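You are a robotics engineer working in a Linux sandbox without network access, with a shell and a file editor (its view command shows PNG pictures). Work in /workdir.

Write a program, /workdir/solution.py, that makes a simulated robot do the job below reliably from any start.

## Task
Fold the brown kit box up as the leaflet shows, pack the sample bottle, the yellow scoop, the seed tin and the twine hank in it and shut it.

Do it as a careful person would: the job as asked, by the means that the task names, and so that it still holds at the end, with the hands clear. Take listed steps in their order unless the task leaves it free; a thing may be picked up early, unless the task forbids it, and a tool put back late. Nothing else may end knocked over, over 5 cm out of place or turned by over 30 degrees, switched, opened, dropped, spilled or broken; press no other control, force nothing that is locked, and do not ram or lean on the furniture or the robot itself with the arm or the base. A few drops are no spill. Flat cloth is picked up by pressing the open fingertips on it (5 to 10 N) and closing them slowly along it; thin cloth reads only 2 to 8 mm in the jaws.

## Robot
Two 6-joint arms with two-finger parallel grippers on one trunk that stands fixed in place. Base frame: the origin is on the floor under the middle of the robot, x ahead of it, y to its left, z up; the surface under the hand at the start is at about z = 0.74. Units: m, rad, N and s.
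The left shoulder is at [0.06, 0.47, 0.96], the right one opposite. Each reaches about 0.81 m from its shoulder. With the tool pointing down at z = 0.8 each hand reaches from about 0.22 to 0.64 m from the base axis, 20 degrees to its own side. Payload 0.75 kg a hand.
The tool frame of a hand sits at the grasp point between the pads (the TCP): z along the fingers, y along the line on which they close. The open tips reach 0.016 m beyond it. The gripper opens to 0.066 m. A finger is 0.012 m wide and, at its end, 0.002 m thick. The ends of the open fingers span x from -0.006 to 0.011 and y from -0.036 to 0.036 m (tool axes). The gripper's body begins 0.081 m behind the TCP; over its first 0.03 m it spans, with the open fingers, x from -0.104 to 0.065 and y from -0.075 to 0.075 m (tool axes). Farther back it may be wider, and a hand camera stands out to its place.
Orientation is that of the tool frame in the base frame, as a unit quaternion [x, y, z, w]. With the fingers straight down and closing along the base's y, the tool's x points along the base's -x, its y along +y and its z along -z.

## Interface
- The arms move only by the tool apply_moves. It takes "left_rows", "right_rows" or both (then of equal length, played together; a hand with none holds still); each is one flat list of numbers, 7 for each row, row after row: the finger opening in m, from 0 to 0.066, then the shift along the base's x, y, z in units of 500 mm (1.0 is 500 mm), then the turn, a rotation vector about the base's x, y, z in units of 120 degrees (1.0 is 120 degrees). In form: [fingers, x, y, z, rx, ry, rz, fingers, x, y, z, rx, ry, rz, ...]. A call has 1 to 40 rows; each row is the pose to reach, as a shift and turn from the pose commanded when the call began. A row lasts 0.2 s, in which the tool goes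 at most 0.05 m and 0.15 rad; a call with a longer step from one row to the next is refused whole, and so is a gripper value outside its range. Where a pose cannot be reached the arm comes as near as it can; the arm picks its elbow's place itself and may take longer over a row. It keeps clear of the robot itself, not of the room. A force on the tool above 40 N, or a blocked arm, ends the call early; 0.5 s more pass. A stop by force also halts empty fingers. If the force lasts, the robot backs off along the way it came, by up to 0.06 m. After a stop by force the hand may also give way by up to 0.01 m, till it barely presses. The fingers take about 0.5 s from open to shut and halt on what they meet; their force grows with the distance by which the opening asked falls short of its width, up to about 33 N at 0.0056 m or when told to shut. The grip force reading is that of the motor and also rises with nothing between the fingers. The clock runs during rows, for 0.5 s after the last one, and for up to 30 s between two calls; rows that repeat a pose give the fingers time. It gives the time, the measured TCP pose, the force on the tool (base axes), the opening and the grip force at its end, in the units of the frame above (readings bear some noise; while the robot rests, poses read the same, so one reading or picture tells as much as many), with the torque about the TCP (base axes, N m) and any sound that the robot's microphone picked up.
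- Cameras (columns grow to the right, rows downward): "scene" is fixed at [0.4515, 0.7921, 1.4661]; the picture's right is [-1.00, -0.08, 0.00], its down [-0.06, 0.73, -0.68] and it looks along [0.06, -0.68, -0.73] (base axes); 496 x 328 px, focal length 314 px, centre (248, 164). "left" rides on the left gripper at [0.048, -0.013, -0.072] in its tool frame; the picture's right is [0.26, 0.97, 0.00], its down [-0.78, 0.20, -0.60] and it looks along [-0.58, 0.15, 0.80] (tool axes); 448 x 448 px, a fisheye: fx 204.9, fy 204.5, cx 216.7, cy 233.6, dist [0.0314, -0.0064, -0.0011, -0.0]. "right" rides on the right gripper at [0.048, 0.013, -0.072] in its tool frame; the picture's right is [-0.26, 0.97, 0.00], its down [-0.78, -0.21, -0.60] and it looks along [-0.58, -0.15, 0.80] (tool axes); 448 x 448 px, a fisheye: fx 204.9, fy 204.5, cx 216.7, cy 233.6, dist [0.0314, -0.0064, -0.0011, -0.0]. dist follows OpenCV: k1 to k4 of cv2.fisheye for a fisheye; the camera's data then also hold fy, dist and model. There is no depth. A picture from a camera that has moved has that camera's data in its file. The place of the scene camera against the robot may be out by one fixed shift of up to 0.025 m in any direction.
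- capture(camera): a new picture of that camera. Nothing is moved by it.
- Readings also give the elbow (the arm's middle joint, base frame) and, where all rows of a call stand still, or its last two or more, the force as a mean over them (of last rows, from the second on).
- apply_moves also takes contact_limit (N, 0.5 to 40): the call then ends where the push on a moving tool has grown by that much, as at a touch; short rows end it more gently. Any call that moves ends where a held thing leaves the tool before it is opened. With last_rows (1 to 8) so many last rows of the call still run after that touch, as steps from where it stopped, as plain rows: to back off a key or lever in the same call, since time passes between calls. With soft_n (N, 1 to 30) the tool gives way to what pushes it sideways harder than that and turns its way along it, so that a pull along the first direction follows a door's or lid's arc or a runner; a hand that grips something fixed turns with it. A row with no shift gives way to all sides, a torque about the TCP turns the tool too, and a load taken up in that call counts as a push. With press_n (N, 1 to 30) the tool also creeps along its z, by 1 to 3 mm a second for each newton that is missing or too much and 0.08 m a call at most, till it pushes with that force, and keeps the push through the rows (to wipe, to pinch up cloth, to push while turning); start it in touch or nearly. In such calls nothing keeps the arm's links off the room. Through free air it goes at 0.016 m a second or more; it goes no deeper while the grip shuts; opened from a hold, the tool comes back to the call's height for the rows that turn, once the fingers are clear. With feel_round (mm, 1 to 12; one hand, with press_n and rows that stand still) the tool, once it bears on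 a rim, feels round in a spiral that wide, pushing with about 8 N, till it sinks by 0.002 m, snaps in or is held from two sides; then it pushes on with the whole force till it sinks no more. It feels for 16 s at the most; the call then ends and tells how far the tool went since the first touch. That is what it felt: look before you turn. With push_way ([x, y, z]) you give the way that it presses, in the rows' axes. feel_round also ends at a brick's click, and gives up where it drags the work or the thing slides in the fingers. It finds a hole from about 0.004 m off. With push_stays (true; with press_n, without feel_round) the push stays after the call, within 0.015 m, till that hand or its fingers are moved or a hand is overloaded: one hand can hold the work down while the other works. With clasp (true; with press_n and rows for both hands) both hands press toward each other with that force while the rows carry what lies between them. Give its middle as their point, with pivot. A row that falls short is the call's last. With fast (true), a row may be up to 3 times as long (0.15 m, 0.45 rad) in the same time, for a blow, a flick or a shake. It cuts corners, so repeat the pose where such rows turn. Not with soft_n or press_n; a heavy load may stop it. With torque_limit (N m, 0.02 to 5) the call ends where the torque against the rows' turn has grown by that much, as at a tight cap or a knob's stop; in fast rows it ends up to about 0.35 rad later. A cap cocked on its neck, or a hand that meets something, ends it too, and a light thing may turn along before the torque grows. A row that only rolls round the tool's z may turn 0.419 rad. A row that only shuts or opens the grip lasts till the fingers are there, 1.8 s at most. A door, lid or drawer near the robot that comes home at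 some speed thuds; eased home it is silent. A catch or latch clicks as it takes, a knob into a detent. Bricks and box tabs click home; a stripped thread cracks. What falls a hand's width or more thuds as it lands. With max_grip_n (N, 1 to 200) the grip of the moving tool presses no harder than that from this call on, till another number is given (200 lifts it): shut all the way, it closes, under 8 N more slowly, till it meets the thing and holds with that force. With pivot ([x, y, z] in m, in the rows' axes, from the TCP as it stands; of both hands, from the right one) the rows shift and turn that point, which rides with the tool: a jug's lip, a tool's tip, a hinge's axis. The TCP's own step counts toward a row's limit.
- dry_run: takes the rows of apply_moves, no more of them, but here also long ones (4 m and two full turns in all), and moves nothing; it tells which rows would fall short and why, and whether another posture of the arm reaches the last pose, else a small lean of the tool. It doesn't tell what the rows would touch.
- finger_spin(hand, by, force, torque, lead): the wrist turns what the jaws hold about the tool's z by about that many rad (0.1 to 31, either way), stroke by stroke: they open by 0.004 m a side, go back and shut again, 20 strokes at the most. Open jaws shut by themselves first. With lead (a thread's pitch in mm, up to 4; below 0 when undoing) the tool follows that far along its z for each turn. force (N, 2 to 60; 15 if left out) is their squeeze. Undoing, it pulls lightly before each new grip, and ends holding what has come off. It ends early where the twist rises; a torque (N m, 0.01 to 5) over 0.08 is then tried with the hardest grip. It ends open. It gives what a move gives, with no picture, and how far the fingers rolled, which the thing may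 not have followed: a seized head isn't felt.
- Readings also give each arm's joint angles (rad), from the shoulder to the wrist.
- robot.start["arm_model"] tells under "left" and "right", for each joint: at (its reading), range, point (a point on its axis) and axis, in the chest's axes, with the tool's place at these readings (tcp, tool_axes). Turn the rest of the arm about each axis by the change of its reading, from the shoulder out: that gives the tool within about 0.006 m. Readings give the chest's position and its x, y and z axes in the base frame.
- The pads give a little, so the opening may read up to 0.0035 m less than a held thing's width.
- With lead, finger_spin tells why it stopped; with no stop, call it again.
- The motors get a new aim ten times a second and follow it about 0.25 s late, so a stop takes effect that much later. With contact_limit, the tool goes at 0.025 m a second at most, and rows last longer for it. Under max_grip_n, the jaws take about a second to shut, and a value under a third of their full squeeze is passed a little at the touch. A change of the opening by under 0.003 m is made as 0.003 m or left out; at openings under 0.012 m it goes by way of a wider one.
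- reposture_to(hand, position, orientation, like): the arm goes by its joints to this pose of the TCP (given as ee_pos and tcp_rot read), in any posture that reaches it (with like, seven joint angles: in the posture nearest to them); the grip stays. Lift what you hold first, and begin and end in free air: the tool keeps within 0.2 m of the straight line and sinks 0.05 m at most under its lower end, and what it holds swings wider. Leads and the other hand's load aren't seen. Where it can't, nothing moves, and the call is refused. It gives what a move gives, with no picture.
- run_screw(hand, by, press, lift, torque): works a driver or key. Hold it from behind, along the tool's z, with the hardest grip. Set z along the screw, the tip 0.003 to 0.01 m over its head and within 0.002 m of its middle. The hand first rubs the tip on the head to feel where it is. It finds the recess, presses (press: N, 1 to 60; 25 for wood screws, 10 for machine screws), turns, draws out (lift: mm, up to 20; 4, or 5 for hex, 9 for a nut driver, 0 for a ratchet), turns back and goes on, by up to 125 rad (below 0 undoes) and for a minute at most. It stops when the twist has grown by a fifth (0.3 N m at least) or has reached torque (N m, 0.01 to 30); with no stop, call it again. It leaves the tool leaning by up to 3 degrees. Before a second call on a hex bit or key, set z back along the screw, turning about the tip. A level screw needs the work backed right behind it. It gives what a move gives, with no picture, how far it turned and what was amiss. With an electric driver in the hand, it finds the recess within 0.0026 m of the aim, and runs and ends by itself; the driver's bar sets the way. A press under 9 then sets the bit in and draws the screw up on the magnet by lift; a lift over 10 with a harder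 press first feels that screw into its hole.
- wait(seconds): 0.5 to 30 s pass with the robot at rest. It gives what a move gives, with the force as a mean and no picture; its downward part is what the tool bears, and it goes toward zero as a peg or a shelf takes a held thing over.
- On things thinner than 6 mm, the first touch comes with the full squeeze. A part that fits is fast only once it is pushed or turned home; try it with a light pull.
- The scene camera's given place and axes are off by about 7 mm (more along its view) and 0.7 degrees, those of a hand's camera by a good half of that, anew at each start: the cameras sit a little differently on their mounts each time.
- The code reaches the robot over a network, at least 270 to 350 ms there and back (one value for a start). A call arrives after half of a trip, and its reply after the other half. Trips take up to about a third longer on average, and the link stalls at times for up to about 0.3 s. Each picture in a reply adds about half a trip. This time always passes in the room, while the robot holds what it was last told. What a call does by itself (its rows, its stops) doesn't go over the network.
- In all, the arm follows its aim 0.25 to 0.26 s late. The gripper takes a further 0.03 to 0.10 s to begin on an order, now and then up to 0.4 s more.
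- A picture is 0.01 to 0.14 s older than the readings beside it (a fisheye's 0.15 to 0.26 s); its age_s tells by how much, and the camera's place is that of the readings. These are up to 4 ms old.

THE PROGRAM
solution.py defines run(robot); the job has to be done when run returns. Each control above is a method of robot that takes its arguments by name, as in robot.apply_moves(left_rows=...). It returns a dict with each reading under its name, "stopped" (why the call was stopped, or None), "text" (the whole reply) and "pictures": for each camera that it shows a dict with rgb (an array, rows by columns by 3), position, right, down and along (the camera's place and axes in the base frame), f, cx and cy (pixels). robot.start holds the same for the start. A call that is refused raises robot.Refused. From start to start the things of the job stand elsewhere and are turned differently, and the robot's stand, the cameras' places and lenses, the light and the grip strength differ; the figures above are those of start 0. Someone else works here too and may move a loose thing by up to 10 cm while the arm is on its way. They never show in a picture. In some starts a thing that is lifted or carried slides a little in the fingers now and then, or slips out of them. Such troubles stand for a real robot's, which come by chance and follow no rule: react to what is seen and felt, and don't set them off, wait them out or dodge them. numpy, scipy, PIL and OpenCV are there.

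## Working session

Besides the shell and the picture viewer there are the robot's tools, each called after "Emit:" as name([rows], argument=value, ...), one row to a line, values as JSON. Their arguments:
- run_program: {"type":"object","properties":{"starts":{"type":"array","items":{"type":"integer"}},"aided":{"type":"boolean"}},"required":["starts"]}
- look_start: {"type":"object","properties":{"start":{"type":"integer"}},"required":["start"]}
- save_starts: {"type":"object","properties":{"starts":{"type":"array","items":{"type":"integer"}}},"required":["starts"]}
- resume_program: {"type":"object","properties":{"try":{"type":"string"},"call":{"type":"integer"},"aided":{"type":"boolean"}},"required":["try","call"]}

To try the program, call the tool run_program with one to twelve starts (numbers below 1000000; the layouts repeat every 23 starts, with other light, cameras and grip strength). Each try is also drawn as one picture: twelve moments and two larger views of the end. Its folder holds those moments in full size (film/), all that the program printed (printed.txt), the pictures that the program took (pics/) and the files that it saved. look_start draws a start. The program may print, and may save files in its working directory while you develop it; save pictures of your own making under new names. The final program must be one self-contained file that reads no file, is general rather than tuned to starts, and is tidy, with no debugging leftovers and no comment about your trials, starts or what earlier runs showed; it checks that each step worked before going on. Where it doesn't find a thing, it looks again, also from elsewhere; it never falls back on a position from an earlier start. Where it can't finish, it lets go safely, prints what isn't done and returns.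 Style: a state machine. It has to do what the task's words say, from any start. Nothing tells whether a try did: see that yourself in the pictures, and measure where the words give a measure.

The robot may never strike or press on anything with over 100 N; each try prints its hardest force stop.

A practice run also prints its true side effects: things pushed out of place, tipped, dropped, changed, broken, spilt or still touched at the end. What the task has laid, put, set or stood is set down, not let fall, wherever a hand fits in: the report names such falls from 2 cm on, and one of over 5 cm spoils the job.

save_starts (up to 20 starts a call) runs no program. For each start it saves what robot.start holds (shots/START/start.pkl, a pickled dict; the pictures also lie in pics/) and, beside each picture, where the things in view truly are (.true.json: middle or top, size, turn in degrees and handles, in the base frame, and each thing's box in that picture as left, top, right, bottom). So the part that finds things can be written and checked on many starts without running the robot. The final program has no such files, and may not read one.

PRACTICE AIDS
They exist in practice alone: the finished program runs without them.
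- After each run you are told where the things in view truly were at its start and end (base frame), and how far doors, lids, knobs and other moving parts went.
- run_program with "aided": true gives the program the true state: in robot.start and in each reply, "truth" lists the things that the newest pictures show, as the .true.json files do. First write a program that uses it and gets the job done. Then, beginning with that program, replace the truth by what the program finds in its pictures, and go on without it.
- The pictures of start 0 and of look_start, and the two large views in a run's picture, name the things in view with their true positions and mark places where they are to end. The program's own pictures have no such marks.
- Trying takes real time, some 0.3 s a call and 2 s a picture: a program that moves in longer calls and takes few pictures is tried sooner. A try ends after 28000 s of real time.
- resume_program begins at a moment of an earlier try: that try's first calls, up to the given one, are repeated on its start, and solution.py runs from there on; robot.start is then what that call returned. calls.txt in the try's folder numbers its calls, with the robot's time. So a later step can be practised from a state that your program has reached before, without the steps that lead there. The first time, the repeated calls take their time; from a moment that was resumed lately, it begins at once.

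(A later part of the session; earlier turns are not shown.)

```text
truly, parts that move: brown kit box right front ear turns from 90 (shut) to 0 (open) degrees: -0 at the start, -72.5 to 159.4 on the way, 89.5 at the end; brown kit box inner wall turns from 90 (shut) to 0 (open) degrees: -0 at the start, -0.1 to 109.9 on the way, 84.2 at the end; brown kit box wall top turns from 90 (shut) to 0 (open) degrees: -0 at the start, -0 to 99.2 on the way, 94.9 at the end; brown kit box front wall turns from 90 (shut) to 0 (open) degrees: -0 at the start, -0.1 to 91.1 on the way, 89.4 at the end; brown kit box right side turns from 90 (shut) to 0 (open) degrees: 0 at the start, 0 to 159.2 on the way, 90.2 at the end; brown kit box right back ear turns from 90 (shut) to 0 (open) degrees: 0 at the start, -72.5 to 156 on the way, 85.4 at the end; brown kit box back wall turns from 90 (shut) to 0 (open) degrees: -0 at the start, -1.3 to 90.6 on the way, 87.3 at the end; brown kit box left side turns from 90 (shut) to 0 (open) degrees: 0 at the start, 0 to 161.1 on the way, 89.9 at the end

start 108: the program ran to its end; ended at 1134 s after 522 calls; force stops 4, the hardest at 55 N; side effects: none; picture: runs/087_start108/film.png
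truly, at the start (base frame, m): brown kit box middle [0.384, 0.281, 0.741], turned 21.0 degrees; sample bottle middle [0.349, -0.15, 0.759], turned -8.0 degrees; brown kit box inside top [0.384, 0.283, 0.743], turned 21.0 degrees; yellow scoop middle [0.454, -0.164, 0.759], turned -8.0 degrees; seed tin middle [0.329, -0.233, 0.759], turned -8.0 degrees; twine hank middle [0.438, -0.248, 0.759], turned -8.0 degrees; brown kit box left front ear middle [0.302, 0.153, 0.741], turned to -0.0 degrees (shut 90.0, open 0.0); brown kit box wall top middle [0.425, 0.175, 0.741], turned to -0.0 degrees (shut 90.0, open 0.0); brown kit box inner wall middle [0.433, 0.153, 0.741], turned to -0.0 degrees (shut 90.0, open 0.0); brown kit box front wall middle [0.416, 0.199, 0.741], turned to -0.0 degrees (shut 90.0, open 0.0); brown kit box left side middle [0.269, 0.237, 0.741], turned to 0.0 degrees (shut 90.0, open 0.0); goods board middle [0.389, -0.201, 0.748], turned -8.0 degrees; brown kit box left back ear middle [0.238, 0.319, 0.741], turned to 0.0 degrees (shut 90.0, open 0.0); brown kit box back wall middle [0.353, 0.364, 0.741], turned to -0.0 degrees (shut 90.0, open 0.0); brown kit box right front ear middle [0.531, 0.24, 0.741], turned to -0.0 degrees (shut 90.0, open 0.0); brown kit box right side middle [0.5, 0.325, 0.741], turned to 0.0 degrees (shut 90.0, open 0.0)
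truly, at the end (base frame, m): brown kit box middle [0.371, 0.173, 0.742], turned -15.0 degrees; brown kit box inside top [0.372, 0.175, 0.743], turned -15.0 degrees; brown kit box left back ear middle [0.313, 0.255, 0.763], turned to 89.3 degrees (shut 90.0, open 0.0); brown kit box back wall middle [0.389, 0.239, 0.763], turned to 87.1 degrees (shut 90.0, open 0.0); brown kit box lid middle [0.373, 0.18, 0.783], turned to 94.1 degrees (shut 90.0, open 0.0); brown kit box left lid wing middle [0.279, 0.203, 0.767], turned to 90.4 degrees (shut 90.0, open 0.0); brown kit box left side middle [0.273, 0.2, 0.763], turned to 89.8 degrees (shut 90.0, open 0.0); goods board middle [0.389, -0.201, 0.748], turned -8.0 degrees; brown kit box wall top middle [0.355, 0.112, 0.784], turned to 94.9 degrees (shut 90.0, open 0.0); brown kit box left front ear middle [0.283, 0.131, 0.763], turned to 89.5 degrees (shut 90.0, open 0.0); brown kit box lid flap middle [0.357, 0.12, 0.765], turned to 85.4 degrees (shut 90.0, open 0.0); brown kit box inner wall middle [0.356, 0.116, 0.763], turned to 84.1 degrees (shut 90.0, open 0.0); brown kit box front wall middle [0.354, 0.109, 0.763], turned to 89.3 degrees (shut 90.0, open 0.0); brown kit box right side middle [0.469, 0.147, 0.763], turned to 90.8 degrees (shut 90.0, open 0.0); red tray middle [0.614, -0.39, 0.752], turned -90.0 degrees; dosing cup middle [0.604, -0.58, 0.925], turned -90.0 degrees
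truly, parts that move: brown kit box left front ear turns from 90 (shut) to 0 (open) degrees: -0 at the start, -76.2 to 159.6 on the way, 89.5 at the end; brown kit box wall top turns from 90 (shut) to 0 (open) degrees: -0 at the start, -0 to 113 on the way, 94.9 at the end; brown kit box inner wall turns from 90 (shut) to 0 (open) degrees: -0 at the start, -0.1 to 108.8 on the way, 84.1 at the end; brown kit box front wall turns from 90 (shut) to 0 (open) degrees: -0 at the start, -0 to 90.6 on the way, 89.3 at the end; brown kit box left side turns from 90 (shut) to 0 (open) degrees: 0 at the start, 0 to 160.5 on the way, 89.8 at the end; brown kit box left back ear turns from 90 (shut) to 0 (open) degrees: 0 at the start, -76.4 to 159.8 on the way, 89.3 at the end; brown kit box back wall turns from 90 (shut) to 0 (open) degrees: -0 at the start, -1.3 to 90.6 on the way, 87.1 at the end; brown kit box right front ear turns from 90 (shut) to 0 (open) degrees: -0 at the start, -78.9 to 158.8 on the way, 89.6 at the end

start 109: the program ran to its end; ended at 1219 s after 532 calls; force stops 0; side effects: none; picture: runs/087_start109/film.png
truly, at the start (base frame, m): brown kit box middle [0.466, 0.322, 0.741], turned 29.0 degrees; sample bottle middle [0.611, -0.046, 0.759], turned -109.0 degrees; brown kit box inside top [0.466, 0.323, 0.743], turned 29.0 degrees; yellow scoop middle [0.577, -0.147, 0.759], turned -109.0 degrees; seed tin middle [0.534, -0.01, 0.759], turned -109.0 degrees; twine hank middle [0.498, -0.114, 0.759], turned -109.0 degrees; brown kit box left side middle [0.359, 0.262, 0.741], turned to 0.0 degrees (shut 90.0, open 0.0); brown kit box left front ear middle [0.403, 0.183, 0.741], turned to -0.0 degrees (shut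 90.0, open 0.0); brown kit box left back ear middle [0.316, 0.338, 0.741], turned to 0.0 degrees (shut 90.0, open 0.0); brown kit box front wall middle [0.51, 0.245, 0.741], turned to -0.0 degrees (shut 90.0, open 0.0); brown kit box wall top middle [0.522, 0.223, 0.741], turned to -0.0 degrees (shut 90.0, open 0.0); brown kit box inner wall middle [0.534, 0.202, 0.741], turned to -0.0 degrees (shut 90.0, open 0.0); brown kit box back wall middle [0.423, 0.399, 0.741], turned to -0.0 degrees (shut 90.0, open 0.0); brown kit box left lid wing middle [0.283, 0.419, 0.741], turned to 0.0 degrees (shut 90.0, open 0.0); brown kit box lid middle [0.383, 0.471, 0.741], turned to -0.0 degrees (shut 90.0, open 0.0); brown kit box right side middle [0.574, 0.382, 0.741], turned to 0.0 degrees (shut 90.0, open 0.0)
truly, at the end (base frame, m): brown kit box middle [0.373, 0.175, 0.741], turned -21.0 degrees; brown kit box inside top [0.373, 0.176, 0.743], turned -21.0 degrees; brown kit box left back ear middle [0.323, 0.261, 0.763], turned to 89.3 degrees (shut 90.0, open 0.0); brown kit box back wall middle [0.396, 0.238, 0.763], turned to 87.1 degrees (shut 90.0, open 0.0); brown kit box lid middle [0.375, 0.181, 0.783], turned to 94.1 degrees (shut 90.0, open 0.0); brown kit box left lid wing middle [0.283, 0.213, 0.767], turned to 87.5 degrees (shut 90.0, open 0.0); brown kit box left side middle [0.278, 0.21, 0.763], turned to 89.6 degrees (shut 90.0, open 0.0); brown kit box wall top middle [0.35, 0.115, 0.785], turned to 83.8 degrees (shut 90.0, open 0.0); brown kit box left front ear middle [0.281, 0.141, 0.763], turned to 89.5 degrees (shut 90.0, open 0.0); brown kit box lid flap middle [0.353, 0.123, 0.765], turned to 85.5 degrees (shut 90.0, open 0.0); brown kit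 box inner wall middle [0.352, 0.119, 0.764], turned to 95.2 degrees (shut 90.0, open 0.0); brown kit box front wall middle [0.349, 0.112, 0.763], turned to 89.3 degrees (shut 90.0, open 0.0); brown kit box right side middle [0.468, 0.139, 0.763], turned to 90.3 degrees (shut 90.0, open 0.0); goods board middle [0.553, -0.075, 0.748], turned -109.0 degrees; red tray middle [0.714, -0.39, 0.752], turned -90.0 degrees
truly, parts that move: brown kit box left side turns from 90 (shut) to 0 (open) degrees: 0 at the start, 0 to 159.6 on the way, 89.6 at the end; brown kit box left front ear turns from 90 (shut) to 0 (open) degrees: -0 at the start, -73 to 161.1 on the way, 89.5 at the end; brown kit box left back ear turns from 90 (shut) to 0 (open) degrees: 0 at the start, -73.3 to 157.6 on the way, 89.3 at the end; brown kit box front wall turns from 90 (shut) to 0 (open) degrees: -0 at the start, -0 to 90.6 on the way, 89.3 at the end; brown kit box wall top turns from 90 (shut) to 0 (open) degrees: -0 at the start, -0 to 96.7 on the way, 83.8 at the end; brown kit box inner wall turns from 90 (shut) to 0 (open) degrees: -0 at the start, -0.1 to 109.7 on the way, 95.2 at the end; brown kit box back wall turns from 90 (shut) to 0 (open) degrees: -0 at the start, -1 to 90.6 on the way, 87.1 at the end; brown kit box left lid wing turns from 90 (shut) to 0 (open) degrees: 0 at the start, 0 to 164.1 on the way, 87.5 at the end

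start 110: the program ran to its end; ended at 1078 s after 502 calls; force stops 0; side effects: none; picture: runs/087_start110/film.png
truly, at the start (base frame, m): brown kit box middle [0.497, 0.222, 0.741], turned -29.0 degrees; sample bottle middle [0.531, -0.333, 0.759], turned 114.0 degrees; brown kit box inside top [0.498, 0.223, 0.743], turned -29.0 degrees; yellow scoop middle [0.488, -0.236, 0.759], turned 114.0 degrees; seed tin middle [0.612, -0.306, 0.759], turned 114.0 degrees; twine hank middle [0.567, -0.205, 0.759], turned 114.0 degrees; brown kit box wall top middle [0.442, 0.123, 0.741], turned to -0.0 degrees (shut 90.0, open 0.0); brown kit box left front ear middle [0.346, 0.203, 0.741], turned to -0.0 degrees (shut 90.0, open 0.0); brown kit box front wall middle [0.454, 0.145, 0.741], turned to -0.0 degrees (shut 90.0, open 0.0); brown kit box inner wall middle [0.43, 0.102, 0.741], turned to -0.0 degrees (shut 90.0, open 0.0); brown kit box left side middle [0.39, 0.282, 0.741], turned to 0.0 degrees (shut 90.0, open 0.0); brown kit box right front ear middle [0.56, 0.083, 0.741], turned to -0.0 degrees (shut 90.0, open 0.0); brown kit box left back ear middle [0.433, 0.358, 0.741], turned to 0.0 degrees (shut 90.0, open 0.0); brown kit box back wall middle [0.54, 0.299, 0.741], turned to -0.0 degrees (shut 90.0, open 0.0); brown kit box right side middle [0.604, 0.161, 0.741], turned to 0.0 degrees (shut 90.0, open 0.0); goods board middle [0.553, -0.272, 0.748], turned 114.0 degrees
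truly, at the end (base frame, m): brown kit box middle [0.381, 0.176, 0.741], turned -15.0 degrees; brown kit box inside top [0.382, 0.177, 0.743], turned -15.0 degrees; brown kit box left back ear middle [0.322, 0.257, 0.763], turned to 89.3 degrees (shut 90.0, open 0.0); brown kit box back wall middle [0.398, 0.241, 0.763], turned to 87.1 degrees (shut 90.0, open 0.0); brown kit box lid middle [0.383, 0.182, 0.783], turned to 94.4 degrees (shut 90.0, open 0.0); brown kit box left lid wing middle [0.288, 0.205, 0.767], turned to 88.2 degrees (shut 90.0, open 0.0); brown kit box left side middle [0.283, 0.201, 0.763], turned to 89.7 degrees (shut 90.0, open 0.0); brown kit box wall top middle [0.365, 0.114, 0.785], turned to 83.5 degrees (shut 90.0, open 0.0); brown kit box left front ear middle [0.293, 0.133, 0.763], turned to 89.5 degrees (shut 90.0, open 0.0); brown kit box lid flap middle [0.367, 0.122, 0.764], turned to 85.1 degrees (shut 90.0, open 0.0); brown kit box inner wall middle [0.366, 0.118, 0.764], turned to 95.5 degrees (shut 90.0, open 0.0); brown kit box front wall middle [0.364, 0.111, 0.763], turned to 89.3 degrees (shut 90.0, open 0.0); brown kit box right side middle [0.48, 0.15, 0.763], turned to 89.4 degrees (shut 90.0, open 0.0); goods board middle [0.554, -0.272, 0.748], turned 115.0 degrees
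truly, parts that move: brown kit box wall top turns from 90 (shut) to 0 (open) degrees: -0 at the start, -0 to 115.9 on the way, 83.5 at the end; brown kit box left front ear turns from 90 (shut) to 0 (open) degrees: -0 at the start, -75.9 to 159.3 on the way, 89.5 at the end; brown kit box front wall turns from 90 (shut) to 0 (open) degrees: -0 at the start, -0 to 90.6 on the way, 89.3 at the end; brown kit box inner wall turns from 90 (shut) to 0 (open) degrees: -0 at the start, -0.1 to 109.2 on the way, 95.5 at the end; brown kit box left side turns from 90 (shut) to 0 (open) degrees: 0 at the start, 0 to 160.2 on the way, 89.7 at the end; brown kit box right front ear turns from 90 (shut) to 0 (open) degrees: -0 at the start, -78.9 to 158.9 on the way, 89.5 at the end; brown kit box left back ear turns from 90 (shut) to 0 (open) degrees: 0 at the start, -75.9 to 159.3 on the way, 89.3 at the end; brown kit box back wall turns from 90 (shut) to 0 (open) degrees: -0 at the start, -0.3 to 90.5 on the way, 87.1 at the end

start 111: the program ran to its end; ended at 1228 s after 562 calls; force stops 1, the hardest at 50 N; side effects: none; picture: runs/087_start111/film.png
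truly, at the start (base frame, m): brown kit box middle [0.45, 0.17, 0.741], turned -36.0 degrees; sample bottle middle [0.491, -0.206, 0.759], turned 27.0 degrees; brown kit box inside top [0.451, 0.171, 0.743], turned -36.0 degrees; yellow scoop middle [0.586, -0.158, 0.759], turned 27.0 degrees; seed tin middle [0.521, -0.286, 0.759], turned 27.0 degrees; twine hank middle [0.62, -0.237, 0.759], turned 27.0 degrees; brown kit box inner wall middle [0.369, 0.058, 0.741], turned to -0.0 degrees (shut 90.0, open 0.0); brown kit box wall top middle [0.384, 0.078, 0.741], turned to -0.0 degrees (shut 90.0, open 0.0); brown kit box front wall middle [0.398, 0.098, 0.741], turned to -0.0 degrees (shut 90.0, open 0.0); brown kit box left front ear middle [0.298, 0.169, 0.741], turned to -0.0 degrees (shut 90.0, open 0.0); brown kit box right front ear middle [0.497, 0.024, 0.741], turned to -0.0 degrees (shut 90.0, open 0.0); brown kit box left side middle [0.351, 0.242, 0.741], turned to 0.0 degrees (shut 90.0, open 0.0); brown kit box right side middle [0.55, 0.097, 0.741], turned to 0.0 degrees (shut 90.0, open 0.0); brown kit box back wall middle [0.502, 0.241, 0.741], turned to -0.0 degrees (shut 90.0, open 0.0); brown kit box left back ear middle [0.403, 0.313, 0.741], turned to 0.0 degrees (shut 90.0, open 0.0); brown kit box right back ear middle [0.601, 0.168, 0.741], turned to 0.0 degrees (shut 90.0, open 0.0)
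truly, at the end (base frame, m): brown kit box middle [0.368, 0.174, 0.741], turned -16.0 degrees; brown kit box inside top [0.369, 0.175, 0.743], turned -16.0 degrees; brown kit box left back ear middle [0.312, 0.256, 0.763], turned to 89.3 degrees (shut 90.0, open 0.0); brown kit box back wall middle [0.387, 0.239, 0.763], turned to 87.1 degrees (shut 90.0, open 0.0); brown kit box lid middle [0.37, 0.181, 0.784], turned to 93.4 degrees (shut 90.0, open 0.0); brown kit box left lid wing middle [0.276, 0.205, 0.768], turned to 87.5 degrees (shut 90.0, open 0.0); brown kit box left side middle [0.271, 0.202, 0.763], turned to 89.7 degrees (shut 90.0, open 0.0); brown kit box wall top middle [0.351, 0.113, 0.785], turned to 85.6 degrees (shut 90.0, open 0.0); brown kit box left front ear middle [0.279, 0.134, 0.763], turned to 89.5 degrees (shut 90.0, open 0.0); brown kit box lid flap middle [0.353, 0.121, 0.766], turned to 86.0 degrees (shut 90.0, open 0.0); brown kit box inner wall middle [0.352, 0.116, 0.764], turned to 93.4 degrees (shut 90.0, open 0.0); brown kit box front wall middle [0.35, 0.11, 0.763], turned to 89.3 degrees (shut 90.0, open 0.0); brown kit box right side middle [0.466, 0.145, 0.763], turned to 90.0 degrees (shut 90.0, open 0.0); goods board middle [0.553, -0.226, 0.748], turned 27.0 degrees
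truly, parts that move: brown kit box inner wall turns from 90 (shut) to 0 (open) degrees: -0 at the start, -0.1 to 108.8 on the way, 93.4 at the end; brown kit box wall top turns from 90 (shut) to 0 (open) degrees: -0 at the start, -0 to 128.6 on the way, 85.6 at the end; brown kit box front wall turns from 90 (shut) to 0 (open) degrees: -0 at the start, -0 to 90.8 on the way, 89.3 at the end; brown kit box left front ear turns from 90 (shut) to 0 (open) degrees: -0 at the start, -35 to 161.2 on the way, 89.5 at the end; brown kit box right front ear turns from 90 (shut) to 0 (open) degrees: -0 at the start, -35 to 158.8 on the way, 89.5 at the end; brown kit box left side turns from 90 (shut) to 0 (open) degrees: 0 at the start, 0 to 151 on the way, 89.7 at the end; brown kit box right side turns from 90 (shut) to 0 (open) degrees: 0 at the start, 0 to 151.4 on the way, 90 at the end; brown kit box back wall turns from 90 (shut) to 0 (open) degrees: -0 at the start, -2 to 90.6 on the way, 87.1 at the end

start 112: the program ran to its end; ended at 1140 s after 508 calls; force stops 0; side effects: none; picture: runs/087_start112/film.png
truly, at the start (base frame, m): brown kit box middle [0.452, 0.303, 0.741], turned -180.0 degrees; sample bottle middle [0.447, -0.121, 0.759], turned -54.0 degrees; brown kit box inside top [0.452, 0.301, 0.743], turned -180.0 degrees; yellow scoop middle [0.51, -0.207, 0.759], turned -54.0 degrees; seed tin middle [0.373, -0.164, 0.759], turned -54.0 degrees; twine hank middle [0.438, -0.253, 0.759], turned -54.0 degrees; goods board middle [0.438, -0.185, 0.748], turned -54.0 degrees; brown kit box lid flap middle [0.452, 0.053, 0.741], turned to 0.0 degrees (shut 90.0, open 0.0); brown kit box right lid wing middle [0.339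, 0.128, 0.741], turned to 0.0 degrees (shut 90.0, open 0.0); brown kit box right back ear middle [0.329, 0.215, 0.741], turned to 0.0 degrees (shut 90.0, open 0.0); brown kit box lid middle [0.452, 0.131, 0.741], turned to -0.0 degrees (shut 90.0, open 0.0); brown kit box back wall middle [0.452, 0.214, 0.741], turned to -0.0 degrees (shut 90.0, open 0.0); brown kit box right side middle [0.329, 0.302, 0.741], turned to 0.0 degrees (shut 90.0, open 0.0); brown kit box left lid wing middle [0.565, 0.129, 0.741], turned to 0.0 degrees (shut 90.0, open 0.0); brown kit box left back ear middle [0.575, 0.215, 0.741], turned to 0.0 degrees (shut 90.0, open 0.0); brown kit box right front ear middle [0.329, 0.393, 0.741], turned to -0.0 degrees (shut 90.0, open 0.0)
truly, at the end (base frame, m): brown kit box middle [0.371, 0.176, 0.741], turned -16.0 degrees; brown kit box inside top [0.371, 0.178, 0.743], turned -16.0 degrees; brown kit box left back ear middle [0.314, 0.259, 0.763], turned to 89.3 degrees (shut 90.0, open 0.0); brown kit box back wall middle [0.389, 0.241, 0.763], turned to 87.1 degrees (shut 90.0, open 0.0); brown kit box lid middle [0.373, 0.183, 0.784], turned to 93.7 degrees (shut 90.0, open 0.0); brown kit box left lid wing middle [0.278, 0.208, 0.768], turned to 87.5 degrees (shut 90.0, open 0.0); brown kit box left side middle [0.273, 0.204, 0.763], turned to 89.8 degrees (shut 90.0, open 0.0); brown kit box wall top middle [0.353, 0.115, 0.784], turned to 94.7 degrees (shut 90.0, open 0.0); brown kit box left front ear middle [0.282, 0.136, 0.763], turned to 89.5 degrees (shut 90.0, open 0.0); brown kit box lid flap middle [0.355, 0.123, 0.765], turned to 85.7 degrees (shut 90.0, open 0.0); brown kit box inner wall middle [0.354, 0.119, 0.763],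 turned to 84.3 degrees (shut 90.0, open 0.0); goods board middle [0.438, -0.185, 0.748], turned -54.0 degrees; brown kit box front wall middle [0.352, 0.112, 0.763], turned to 89.3 degrees (shut 90.0, open 0.0); brown kit box right side middle [0.468, 0.148, 0.763], turned to 90.3 degrees (shut 90.0, open 0.0)
truly, parts that move: brown kit box lid flap turns from 90 (shut) to 0 (open) degrees: 0 at the start, 0 to 105.2 on the way, 85.7 at the end; brown kit box right lid wing turns from 90 (shut) to 0 (open) degrees: 0 at the start, 0 to 160.6 on the way, 87.8 at the end; brown kit box right back ear turns from 90 (shut) to 0 (open) degrees: 0 at the start, -53.1 to 157.2 on the way, 85.6 at the end; brown kit box lid turns from 90 (shut) to 0 (open) degrees: -0 at the start, -0.7 to 93.7 on the way, 93.7 at the end; brown kit box back wall turns from 90 (shut) to 0 (open) degrees: -0 at the start, -0.7 to 90.6 on the way, 87.1 at the end; brown kit box right side turns from 90 (shut) to 0 (open) degrees: 0 at the start, 0 to 156.5 on the way, 90.3 at the end; brown kit box left lid wing turns from 90 (shut) to 0 (open) degrees: 0 at the start, 0 to 161.2 on the way, 87.5 at the end; brown kit box left back ear turns from 90 (shut) to 0 (open) degrees: 0 at the start, -57.3 to 157.3 on the way, 89.3 at the end

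start 113: the program ran to its end; ended at 1133 s after 513 calls; force stops 2, the hardest at 55 N; side effects: none; picture: runs/087_start113/film.png
truly, at the start (base frame, m): brown kit box middle [0.356, 0.349, 0.741], turned -171.0 degrees; sample bottle middle [0.475, -0.239, 0.759], turned 162.0 degrees; brown kit box inside top [0.357, 0.347, 0.743], turned -171.0 degrees; yellow scoop middle [0.373, -0.207, 0.759], turned 162.0 degrees; seed tin middle [0.508, -0.161, 0.759], turned 162.0 degrees; twine hank middle [0.404, -0.128, 0.759], turned 162.0 degrees; brown kit box lid middle [0.383, 0.179, 0.741], turned to -0.0 degrees (shut 90.0, open 0.0); brown kit box back wall middle [0.37, 0.261, 0.741], turned to -0.0 degrees (shut 90.0, open 0.0); brown kit box lid flap middle [0.395, 0.102, 0.741], turned to 0.0 degrees (shut 90.0, open 0.0); brown kit box right lid wing middle [0.271, 0.159, 0.741], turned to 0.0 degrees (shut 90.0, open 0.0); brown kit box left lid wing middle [0.495, 0.194, 0.741], turned to 0.0 degrees (shut 90.0, open 0.0); brown kit box right back ear middle [0.248, 0.243, 0.741], turned to 0.0 degrees (shut 90.0, open 0.0); brown kit box left back ear middle [0.491, 0.281, 0.741], turned to 0.0 degrees (shut 90.0, open 0.0); goods board middle [0.444, -0.182, 0.748], turned 162.0 degrees; brown kit box right side middle [0.235, 0.33, 0.741], turned to 0.0 degrees (shut 90.0, open 0.0); brown kit box left side middle [0.478, 0.367, 0.741], turned to 0.0 degrees (shut 90.0, open 0.0)
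truly, at the end (base frame, m): brown kit box middle [0.367, 0.177, 0.742], turned -20.0 degrees; brown kit box inside top [0.367, 0.179, 0.743], turned -20.0 degrees; brown kit box left back ear middle [0.315, 0.263, 0.763], turned to 89.3 degrees (shut 90.0, open 0.0); brown kit box back wall middle [0.389, 0.241, 0.763], turned to 87.2 degrees (shut 90.0, open 0.0); brown kit box lid middle [0.369, 0.184, 0.782], turned to 94.9 degrees (shut 90.0, open 0.0); brown kit box left lid wing middle [0.276, 0.215, 0.766], turned to 87.5 degrees (shut 90.0, open 0.0); brown kit box left side middle [0.271, 0.212, 0.763], turned to 90.0 degrees (shut 90.0, open 0.0); brown kit box wall top middle [0.345, 0.118, 0.784], turned to 95.0 degrees (shut 90.0, open 0.0); brown kit box left front ear middle [0.275, 0.143, 0.763], turned to 89.5 degrees (shut 90.0, open 0.0); brown kit box lid flap middle [0.348, 0.126, 0.763], turned to 84.6 degrees (shut 90.0, open 0.0); brown kit box inner wall middle [0.346, 0.121, 0.763], turned to 84.1 degrees (shut 90.0, open 0.0); goods board middle [0.444, -0.183, 0.748], turned 162.0 degrees; brown kit box front wall middle [0.344, 0.115, 0.763], turned to 89.3 degrees (shut 90.0, open 0.0); brown kit box right lid wing middle [0.46, 0.149, 0.766], turned to 88.0 degrees (shut 90.0, open 0.0); brown kit box right side middle [0.462, 0.143, 0.763], turned to 89.8 degrees (shut 90.0, open 0.0); red tray middle [0.614, -0.39, 0.752], turned -90.0 degrees
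truly, parts that move: brown kit box lid turns from 90 (shut) to 0 (open) degrees: -0 at the start, -0.8 to 94.9 on the way, 94.9 at the end; brown kit box back wall turns from 90 (shut) to 0 (open) degrees: -0 at the start, -0.7 to 90.5 on the way, 87.2 at the end; brown kit box lid flap turns from 90 (shut) to 0 (open) degrees: 0 at the start, 0 to 102.3 on the way, 84.6 at the end; brown kit box right lid wing turns from 90 (shut) to 0 (open) degrees: 0 at the start, 0 to 165.3 on the way, 88 at the end; brown kit box left lid wing turns from 90 (shut) to 0 (open) degrees: 0 at the start, 0 to 165.9 on the way, 87.5 at the end; brown kit box right back ear turns from 90 (shut) to 0 (open) degrees: 0 at the start, -78.9 to 156.8 on the way, 89.3 at the end; brown kit box left back ear turns from 90 (shut) to 0 (open) degrees: 0 at the start, -78.9 to 158.1 on the way, 89.3 at the end; brown kit box right side turns from 90 (shut) to 0 (open) degrees: 0 at the start, 0 to 161.3 on the way, 89.8 at the end
```

```bash
cd /workdir; ls -d runs/087_*; for d in runs/087_*; do echo "== $d"; cat $d/printed.txt | head -20; done; ls runs/087_start102 ; ls runs/087_start102/pics | grep png | tail -40 | tr '\n' ' '
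```

```text
runs/087_start102
runs/087_start103
runs/087_start104
runs/087_start105
runs/087_start106
runs/087_start107
runs/087_start108
runs/087_start109
runs/087_start110
runs/087_start111
runs/087_start112
runs/087_start113
== runs/087_start102
== runs/087_start103
== runs/087_start104
== runs/087_start105
== runs/087_start106
== runs/087_start107
== runs/087_start108
== runs/087_start109
== runs/087_start110
== runs/087_start111
== runs/087_start112
== runs/087_start113
calls.txt
film
film.png
pics
printed.txt
solution.py
410_left.png 411_left.png 413_left.png 418_left.png 419_left.png 425_left.png 426_left.png 429_left.png 434_left.png 435_left.png 441_left.png 442_left.png 445_left.png 452_left.png 455_left.png 465_left.png 466_left.png 468_left.png 475_left.png 476_left.png 482_left.png 483_left.png 485_left.png 486_left.png 488_left.png 491_left.png 497_right.png 500_left.png 505_right.png 507_right.png 510_left.png 512_right.png 514_right.png 516_right.png 518_right.png 521_right.png 523_right.png 526_right.png 532_right.png 533_left.png 
```

```bash
cd /workdir; cat src/[a-g]_*.py | diff - solution.py && echo same; wc -l solution.py; grep -n "open(\|truth\|imwrite\|\.save(\|pickle" solution.py | head
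```

```text
same
2377 solution.py
```

```bash
cd /workdir; cat > /tmp/mont.py <<'E'
import glob,os,cv2,numpy as np
ims=[]
for s in range(102,114):
    d=f'runs/087_start{s}/pics'
    fs=sorted(os.path.basename(f) for f in glob.glob(d+'/*.png'))
    # last long run of left pictures
    runs=[];cur=[]
    for f in fs:
        if 'left' in f: cur.append(f)
        elif 'right' in f:
            if cur: runs.append(cur)
            cur=[]
    if cur: runs.append(cur)
    r=[x for x in runs if len(x)>=4][-1]
    print(s,len(fs),r[-3:],fs[-3:], sum(1 for _ in open(f'runs/087_start{s}/calls.txt')))
    im=cv2.imread(d+'/'+r[-1]); cv2.putText(im,f'{s} {r[-1]}',(5,20),0,0.6,(0,255,255),2)
    ims.append(im)
m=np.vstack([np.hstack(ims[i:i+4]) for i in range(0,12,4)])
cv2.imwrite('/tmp/m087.png',m)
E
python3 /tmp/mont.py; cmp runs/087_start102/solution.py solution.py && echo identical
```

```text
102 130 ['486_left.png', '488_left.png', '491_left.png'] ['526_right.png', '532_right.png', '533_left.png'] 480
103 132 ['517_left.png', '519_left.png', '520_left.png'] ['554_right.png', '560_right.png', '561_left.png'] 508
104 138 ['555_left.png', '558_left.png', '561_left.png'] ['593_right.png', '599_right.png', '600_left.png'] 547
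105 129 ['497_left.png', '499_left.png', '500_left.png'] ['535_right.png', '541_right.png', '542_left.png'] 489
106 142 ['543_left.png', '545_left.png', '548_left.png'] ['582_right.png', '589_right.png', '590_left.png'] 535
107 124 ['488_left.png', '491_left.png', '492_left.png'] ['528_right.png', '534_right.png', '535_left.png'] 483
108 130 ['531_left.png', '533_left.png', '534_left.png'] ['569_right.png', '575_right.png', '576_left.png'] 522
109 138 ['541_left.png', '544_left.png', '545_left.png'] ['579_right.png', '585_right.png', '586_left.png'] 532
110 127 ['510_left.png', '512_left.png', '513_left.png'] ['547_right.png', '554_right.png', '555_left.png'] 502
111 153 ['565_left.png', '567_left.png', '571_left.png'] ['611_right.png', '617_right.png', '618_left.png'] 562
112 133 ['516_left.png', '518_left.png', '519_left.png'] ['554_right.png', '560_right.png', '561_left.png'] 508
113 131 ['519_left.png', '521_left.png', '522_left.png'] ['558_right.png', '564_right.png', '565_left.png'] 513
identical
```

View /tmp/m087.png

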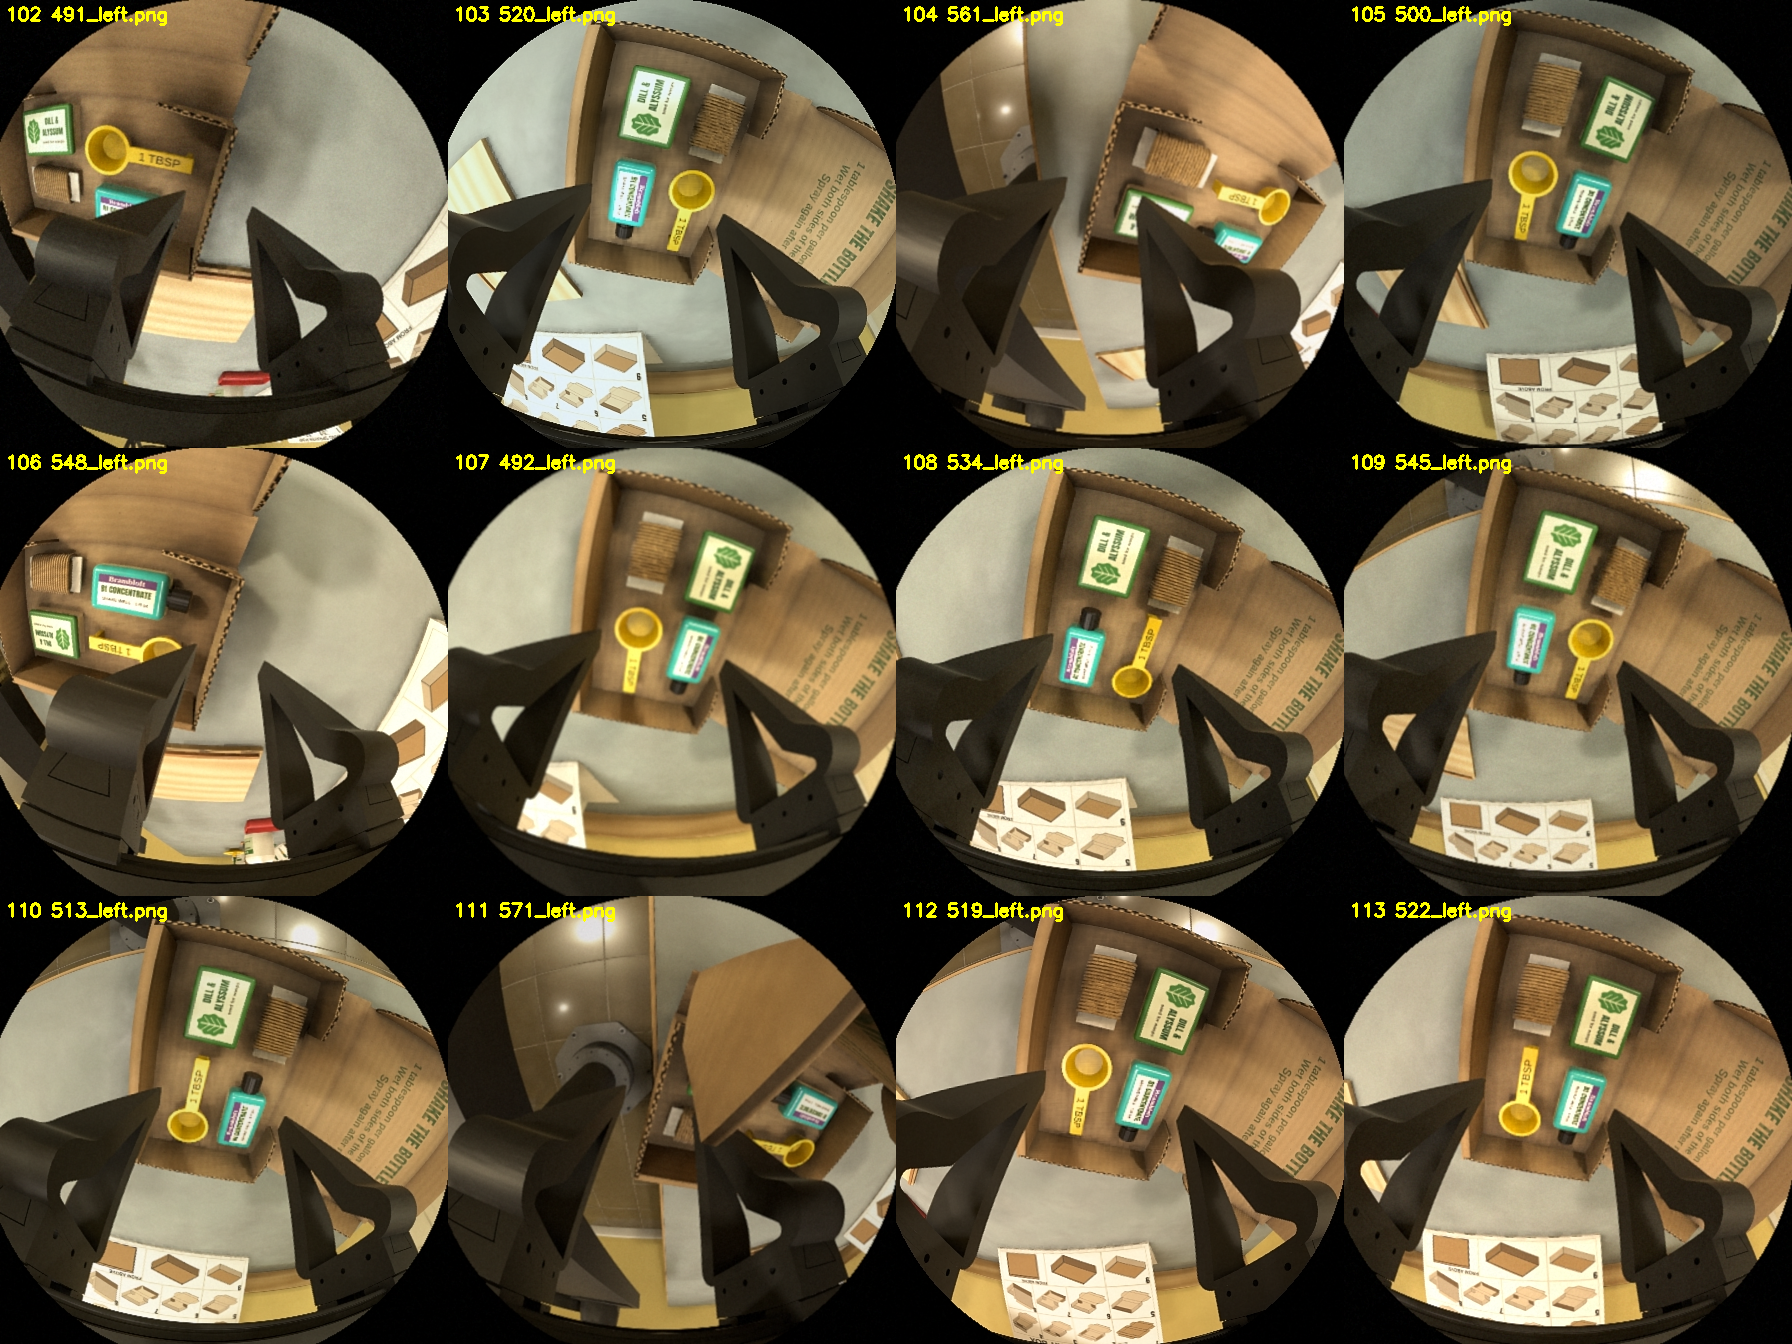

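```bash
cd /workdir; sed -n 1,5p runs/087_start104/calls.txt; echo ...; sed -n 395,470p runs/087_start104/calls.txt | cut -c1-200; for s in $(seq 102 113); do echo "$s: $(grep -i -c 'left the\|slip\|leaves' runs/087_start$s/calls.txt)"; done
```

```text
1 1.3 s reposture_to
2 3.3 s reposture_to
3 3.6 s capture
4 8.0 s apply_moves
5 8.3 s capture
...
395 855.2 s apply_moves
396 855.5 s capture
397 857.7 s apply_moves
398 860.1 s apply_moves
399 861.6 s apply_moves
400 863.6 s apply_moves
401 865.3 s apply_moves
402 868.6 s apply_moves
403 870.9 s reposture_to
404 875.4 s apply_moves
405 875.8 s capture
406 879.4 s apply_moves
407 882.4 s apply_moves
408 884.0 s apply_moves
409 888.1 s apply_moves
410 888.4 s capture
411 889.0 s capture
412 891.2 s apply_moves
413 893.6 s apply_moves
414 895.1 s apply_moves
415 897.1 s apply_moves
416 898.8 s apply_moves
417 899.1 s capture
418 899.8 s capture
419 903.8 s apply_moves
420 905.1 s reposture_to
421 909.5 s apply_moves
422 909.9 s capture
423 913.5 s apply_moves
424 916.6 s apply_moves
425 918.2 s apply_moves
426 921.4 s apply_moves
427 921.8 s capture
428 923.9 s apply_moves
429 926.3 s apply_moves
430 927.7 s apply_moves
431 929.8 s apply_moves
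432 931.4 s apply_moves
433 934.5 s apply_moves
434 936.8 s reposture_to
435 940.8 s apply_moves
436 941.2 s capture
437 944.7 s apply_moves
438 947.7 s apply_moves
439 949.3 s apply_moves
440 952.2 s apply_moves
441 952.5 s capture
442 953.1 s capture
443 955.2 s apply_moves
444 957.6 s apply_moves
445 959.1 s apply_moves
446 961.1 s apply_moves
447 962.8 s apply_moves
448 963.1 s capture
449 963.7 s capture
450 967.7 s apply_moves
451 969.4 s reposture_to
452 973.8 s apply_moves
453 974.1 s capture
454 978.0 s apply_moves
455 981.0 s apply_moves
456 982.7 s apply_moves
457 986.1 s apply_moves
458 986.5 s capture
459 988.7 s apply_moves
460 991.2 s apply_moves
461 992.6 s apply_moves
462 994.6 s apply_moves
463 996.3 s apply_moves
464 999.4 s apply_moves
465 1001.7 s reposture_to
466 1006.1 s apply_moves
467 1006.5 s capture
468 1010.2 s apply_moves
469 1013.2 s apply_moves
470 1014.8 s apply_moves
102: 0
103: 0
104: 0
105: 0
106: 0
107: 0
108: 0
109: 0
110: 0
111: 0
112: 0
113: 0
```

```bash
cd /workdir; cat > /tmp/mont2.py <<'E'
import glob,os,cv2,numpy as np
ims=[]
for s in range(102,114):
    d=f'runs/087_start{s}/pics'
    fs=sorted(glob.glob(d+'/*_left.png'))
    im=cv2.imread(fs[-1]); cv2.putText(im,f'{s} {os.path.basename(fs[-1])}',(5,20),0,0.6,(0,255,255),2)
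    ims.append(im)
m=np.vstack([np.hstack(ims[i:i+4]) for i in range(0,12,4)])
cv2.imwrite('/tmp/m087e.png',m)
E
python3 /tmp/mont2.py; ls runs/087_start111/pics | grep png | tail -65 | tr '\n' ' '
```

```text
392_right.png 394_right.png 399_right.png 409_left.png 414_left.png 415_left.png 421_left.png 422_left.png 427_right.png 432_right.png 441_left.png 447_left.png 448_left.png 454_left.png 455_left.png 459_right.png 464_right.png 474_left.png 479_left.png 480_left.png 486_left.png 487_left.png 492_right.png 497_right.png 506_left.png 511_left.png 512_left.png 519_left.png 520_left.png 522_left.png 523_left.png 528_right.png 531_left.png 536_right.png 538_right.png 542_left.png 544_right.png 546_right.png 548_right.png 550_right.png 552_right.png 554_right.png 556_right.png 558_right.png 564_left.png 565_left.png 567_left.png 571_left.png 576_right.png 579_left.png 584_right.png 586_right.png 589_left.png 591_right.png 593_right.png 595_right.png 597_right.png 599_right.png 602_right.png 604_right.png 606_right.png 608_right.png 611_right.png 617_right.png 618_left.png 
```

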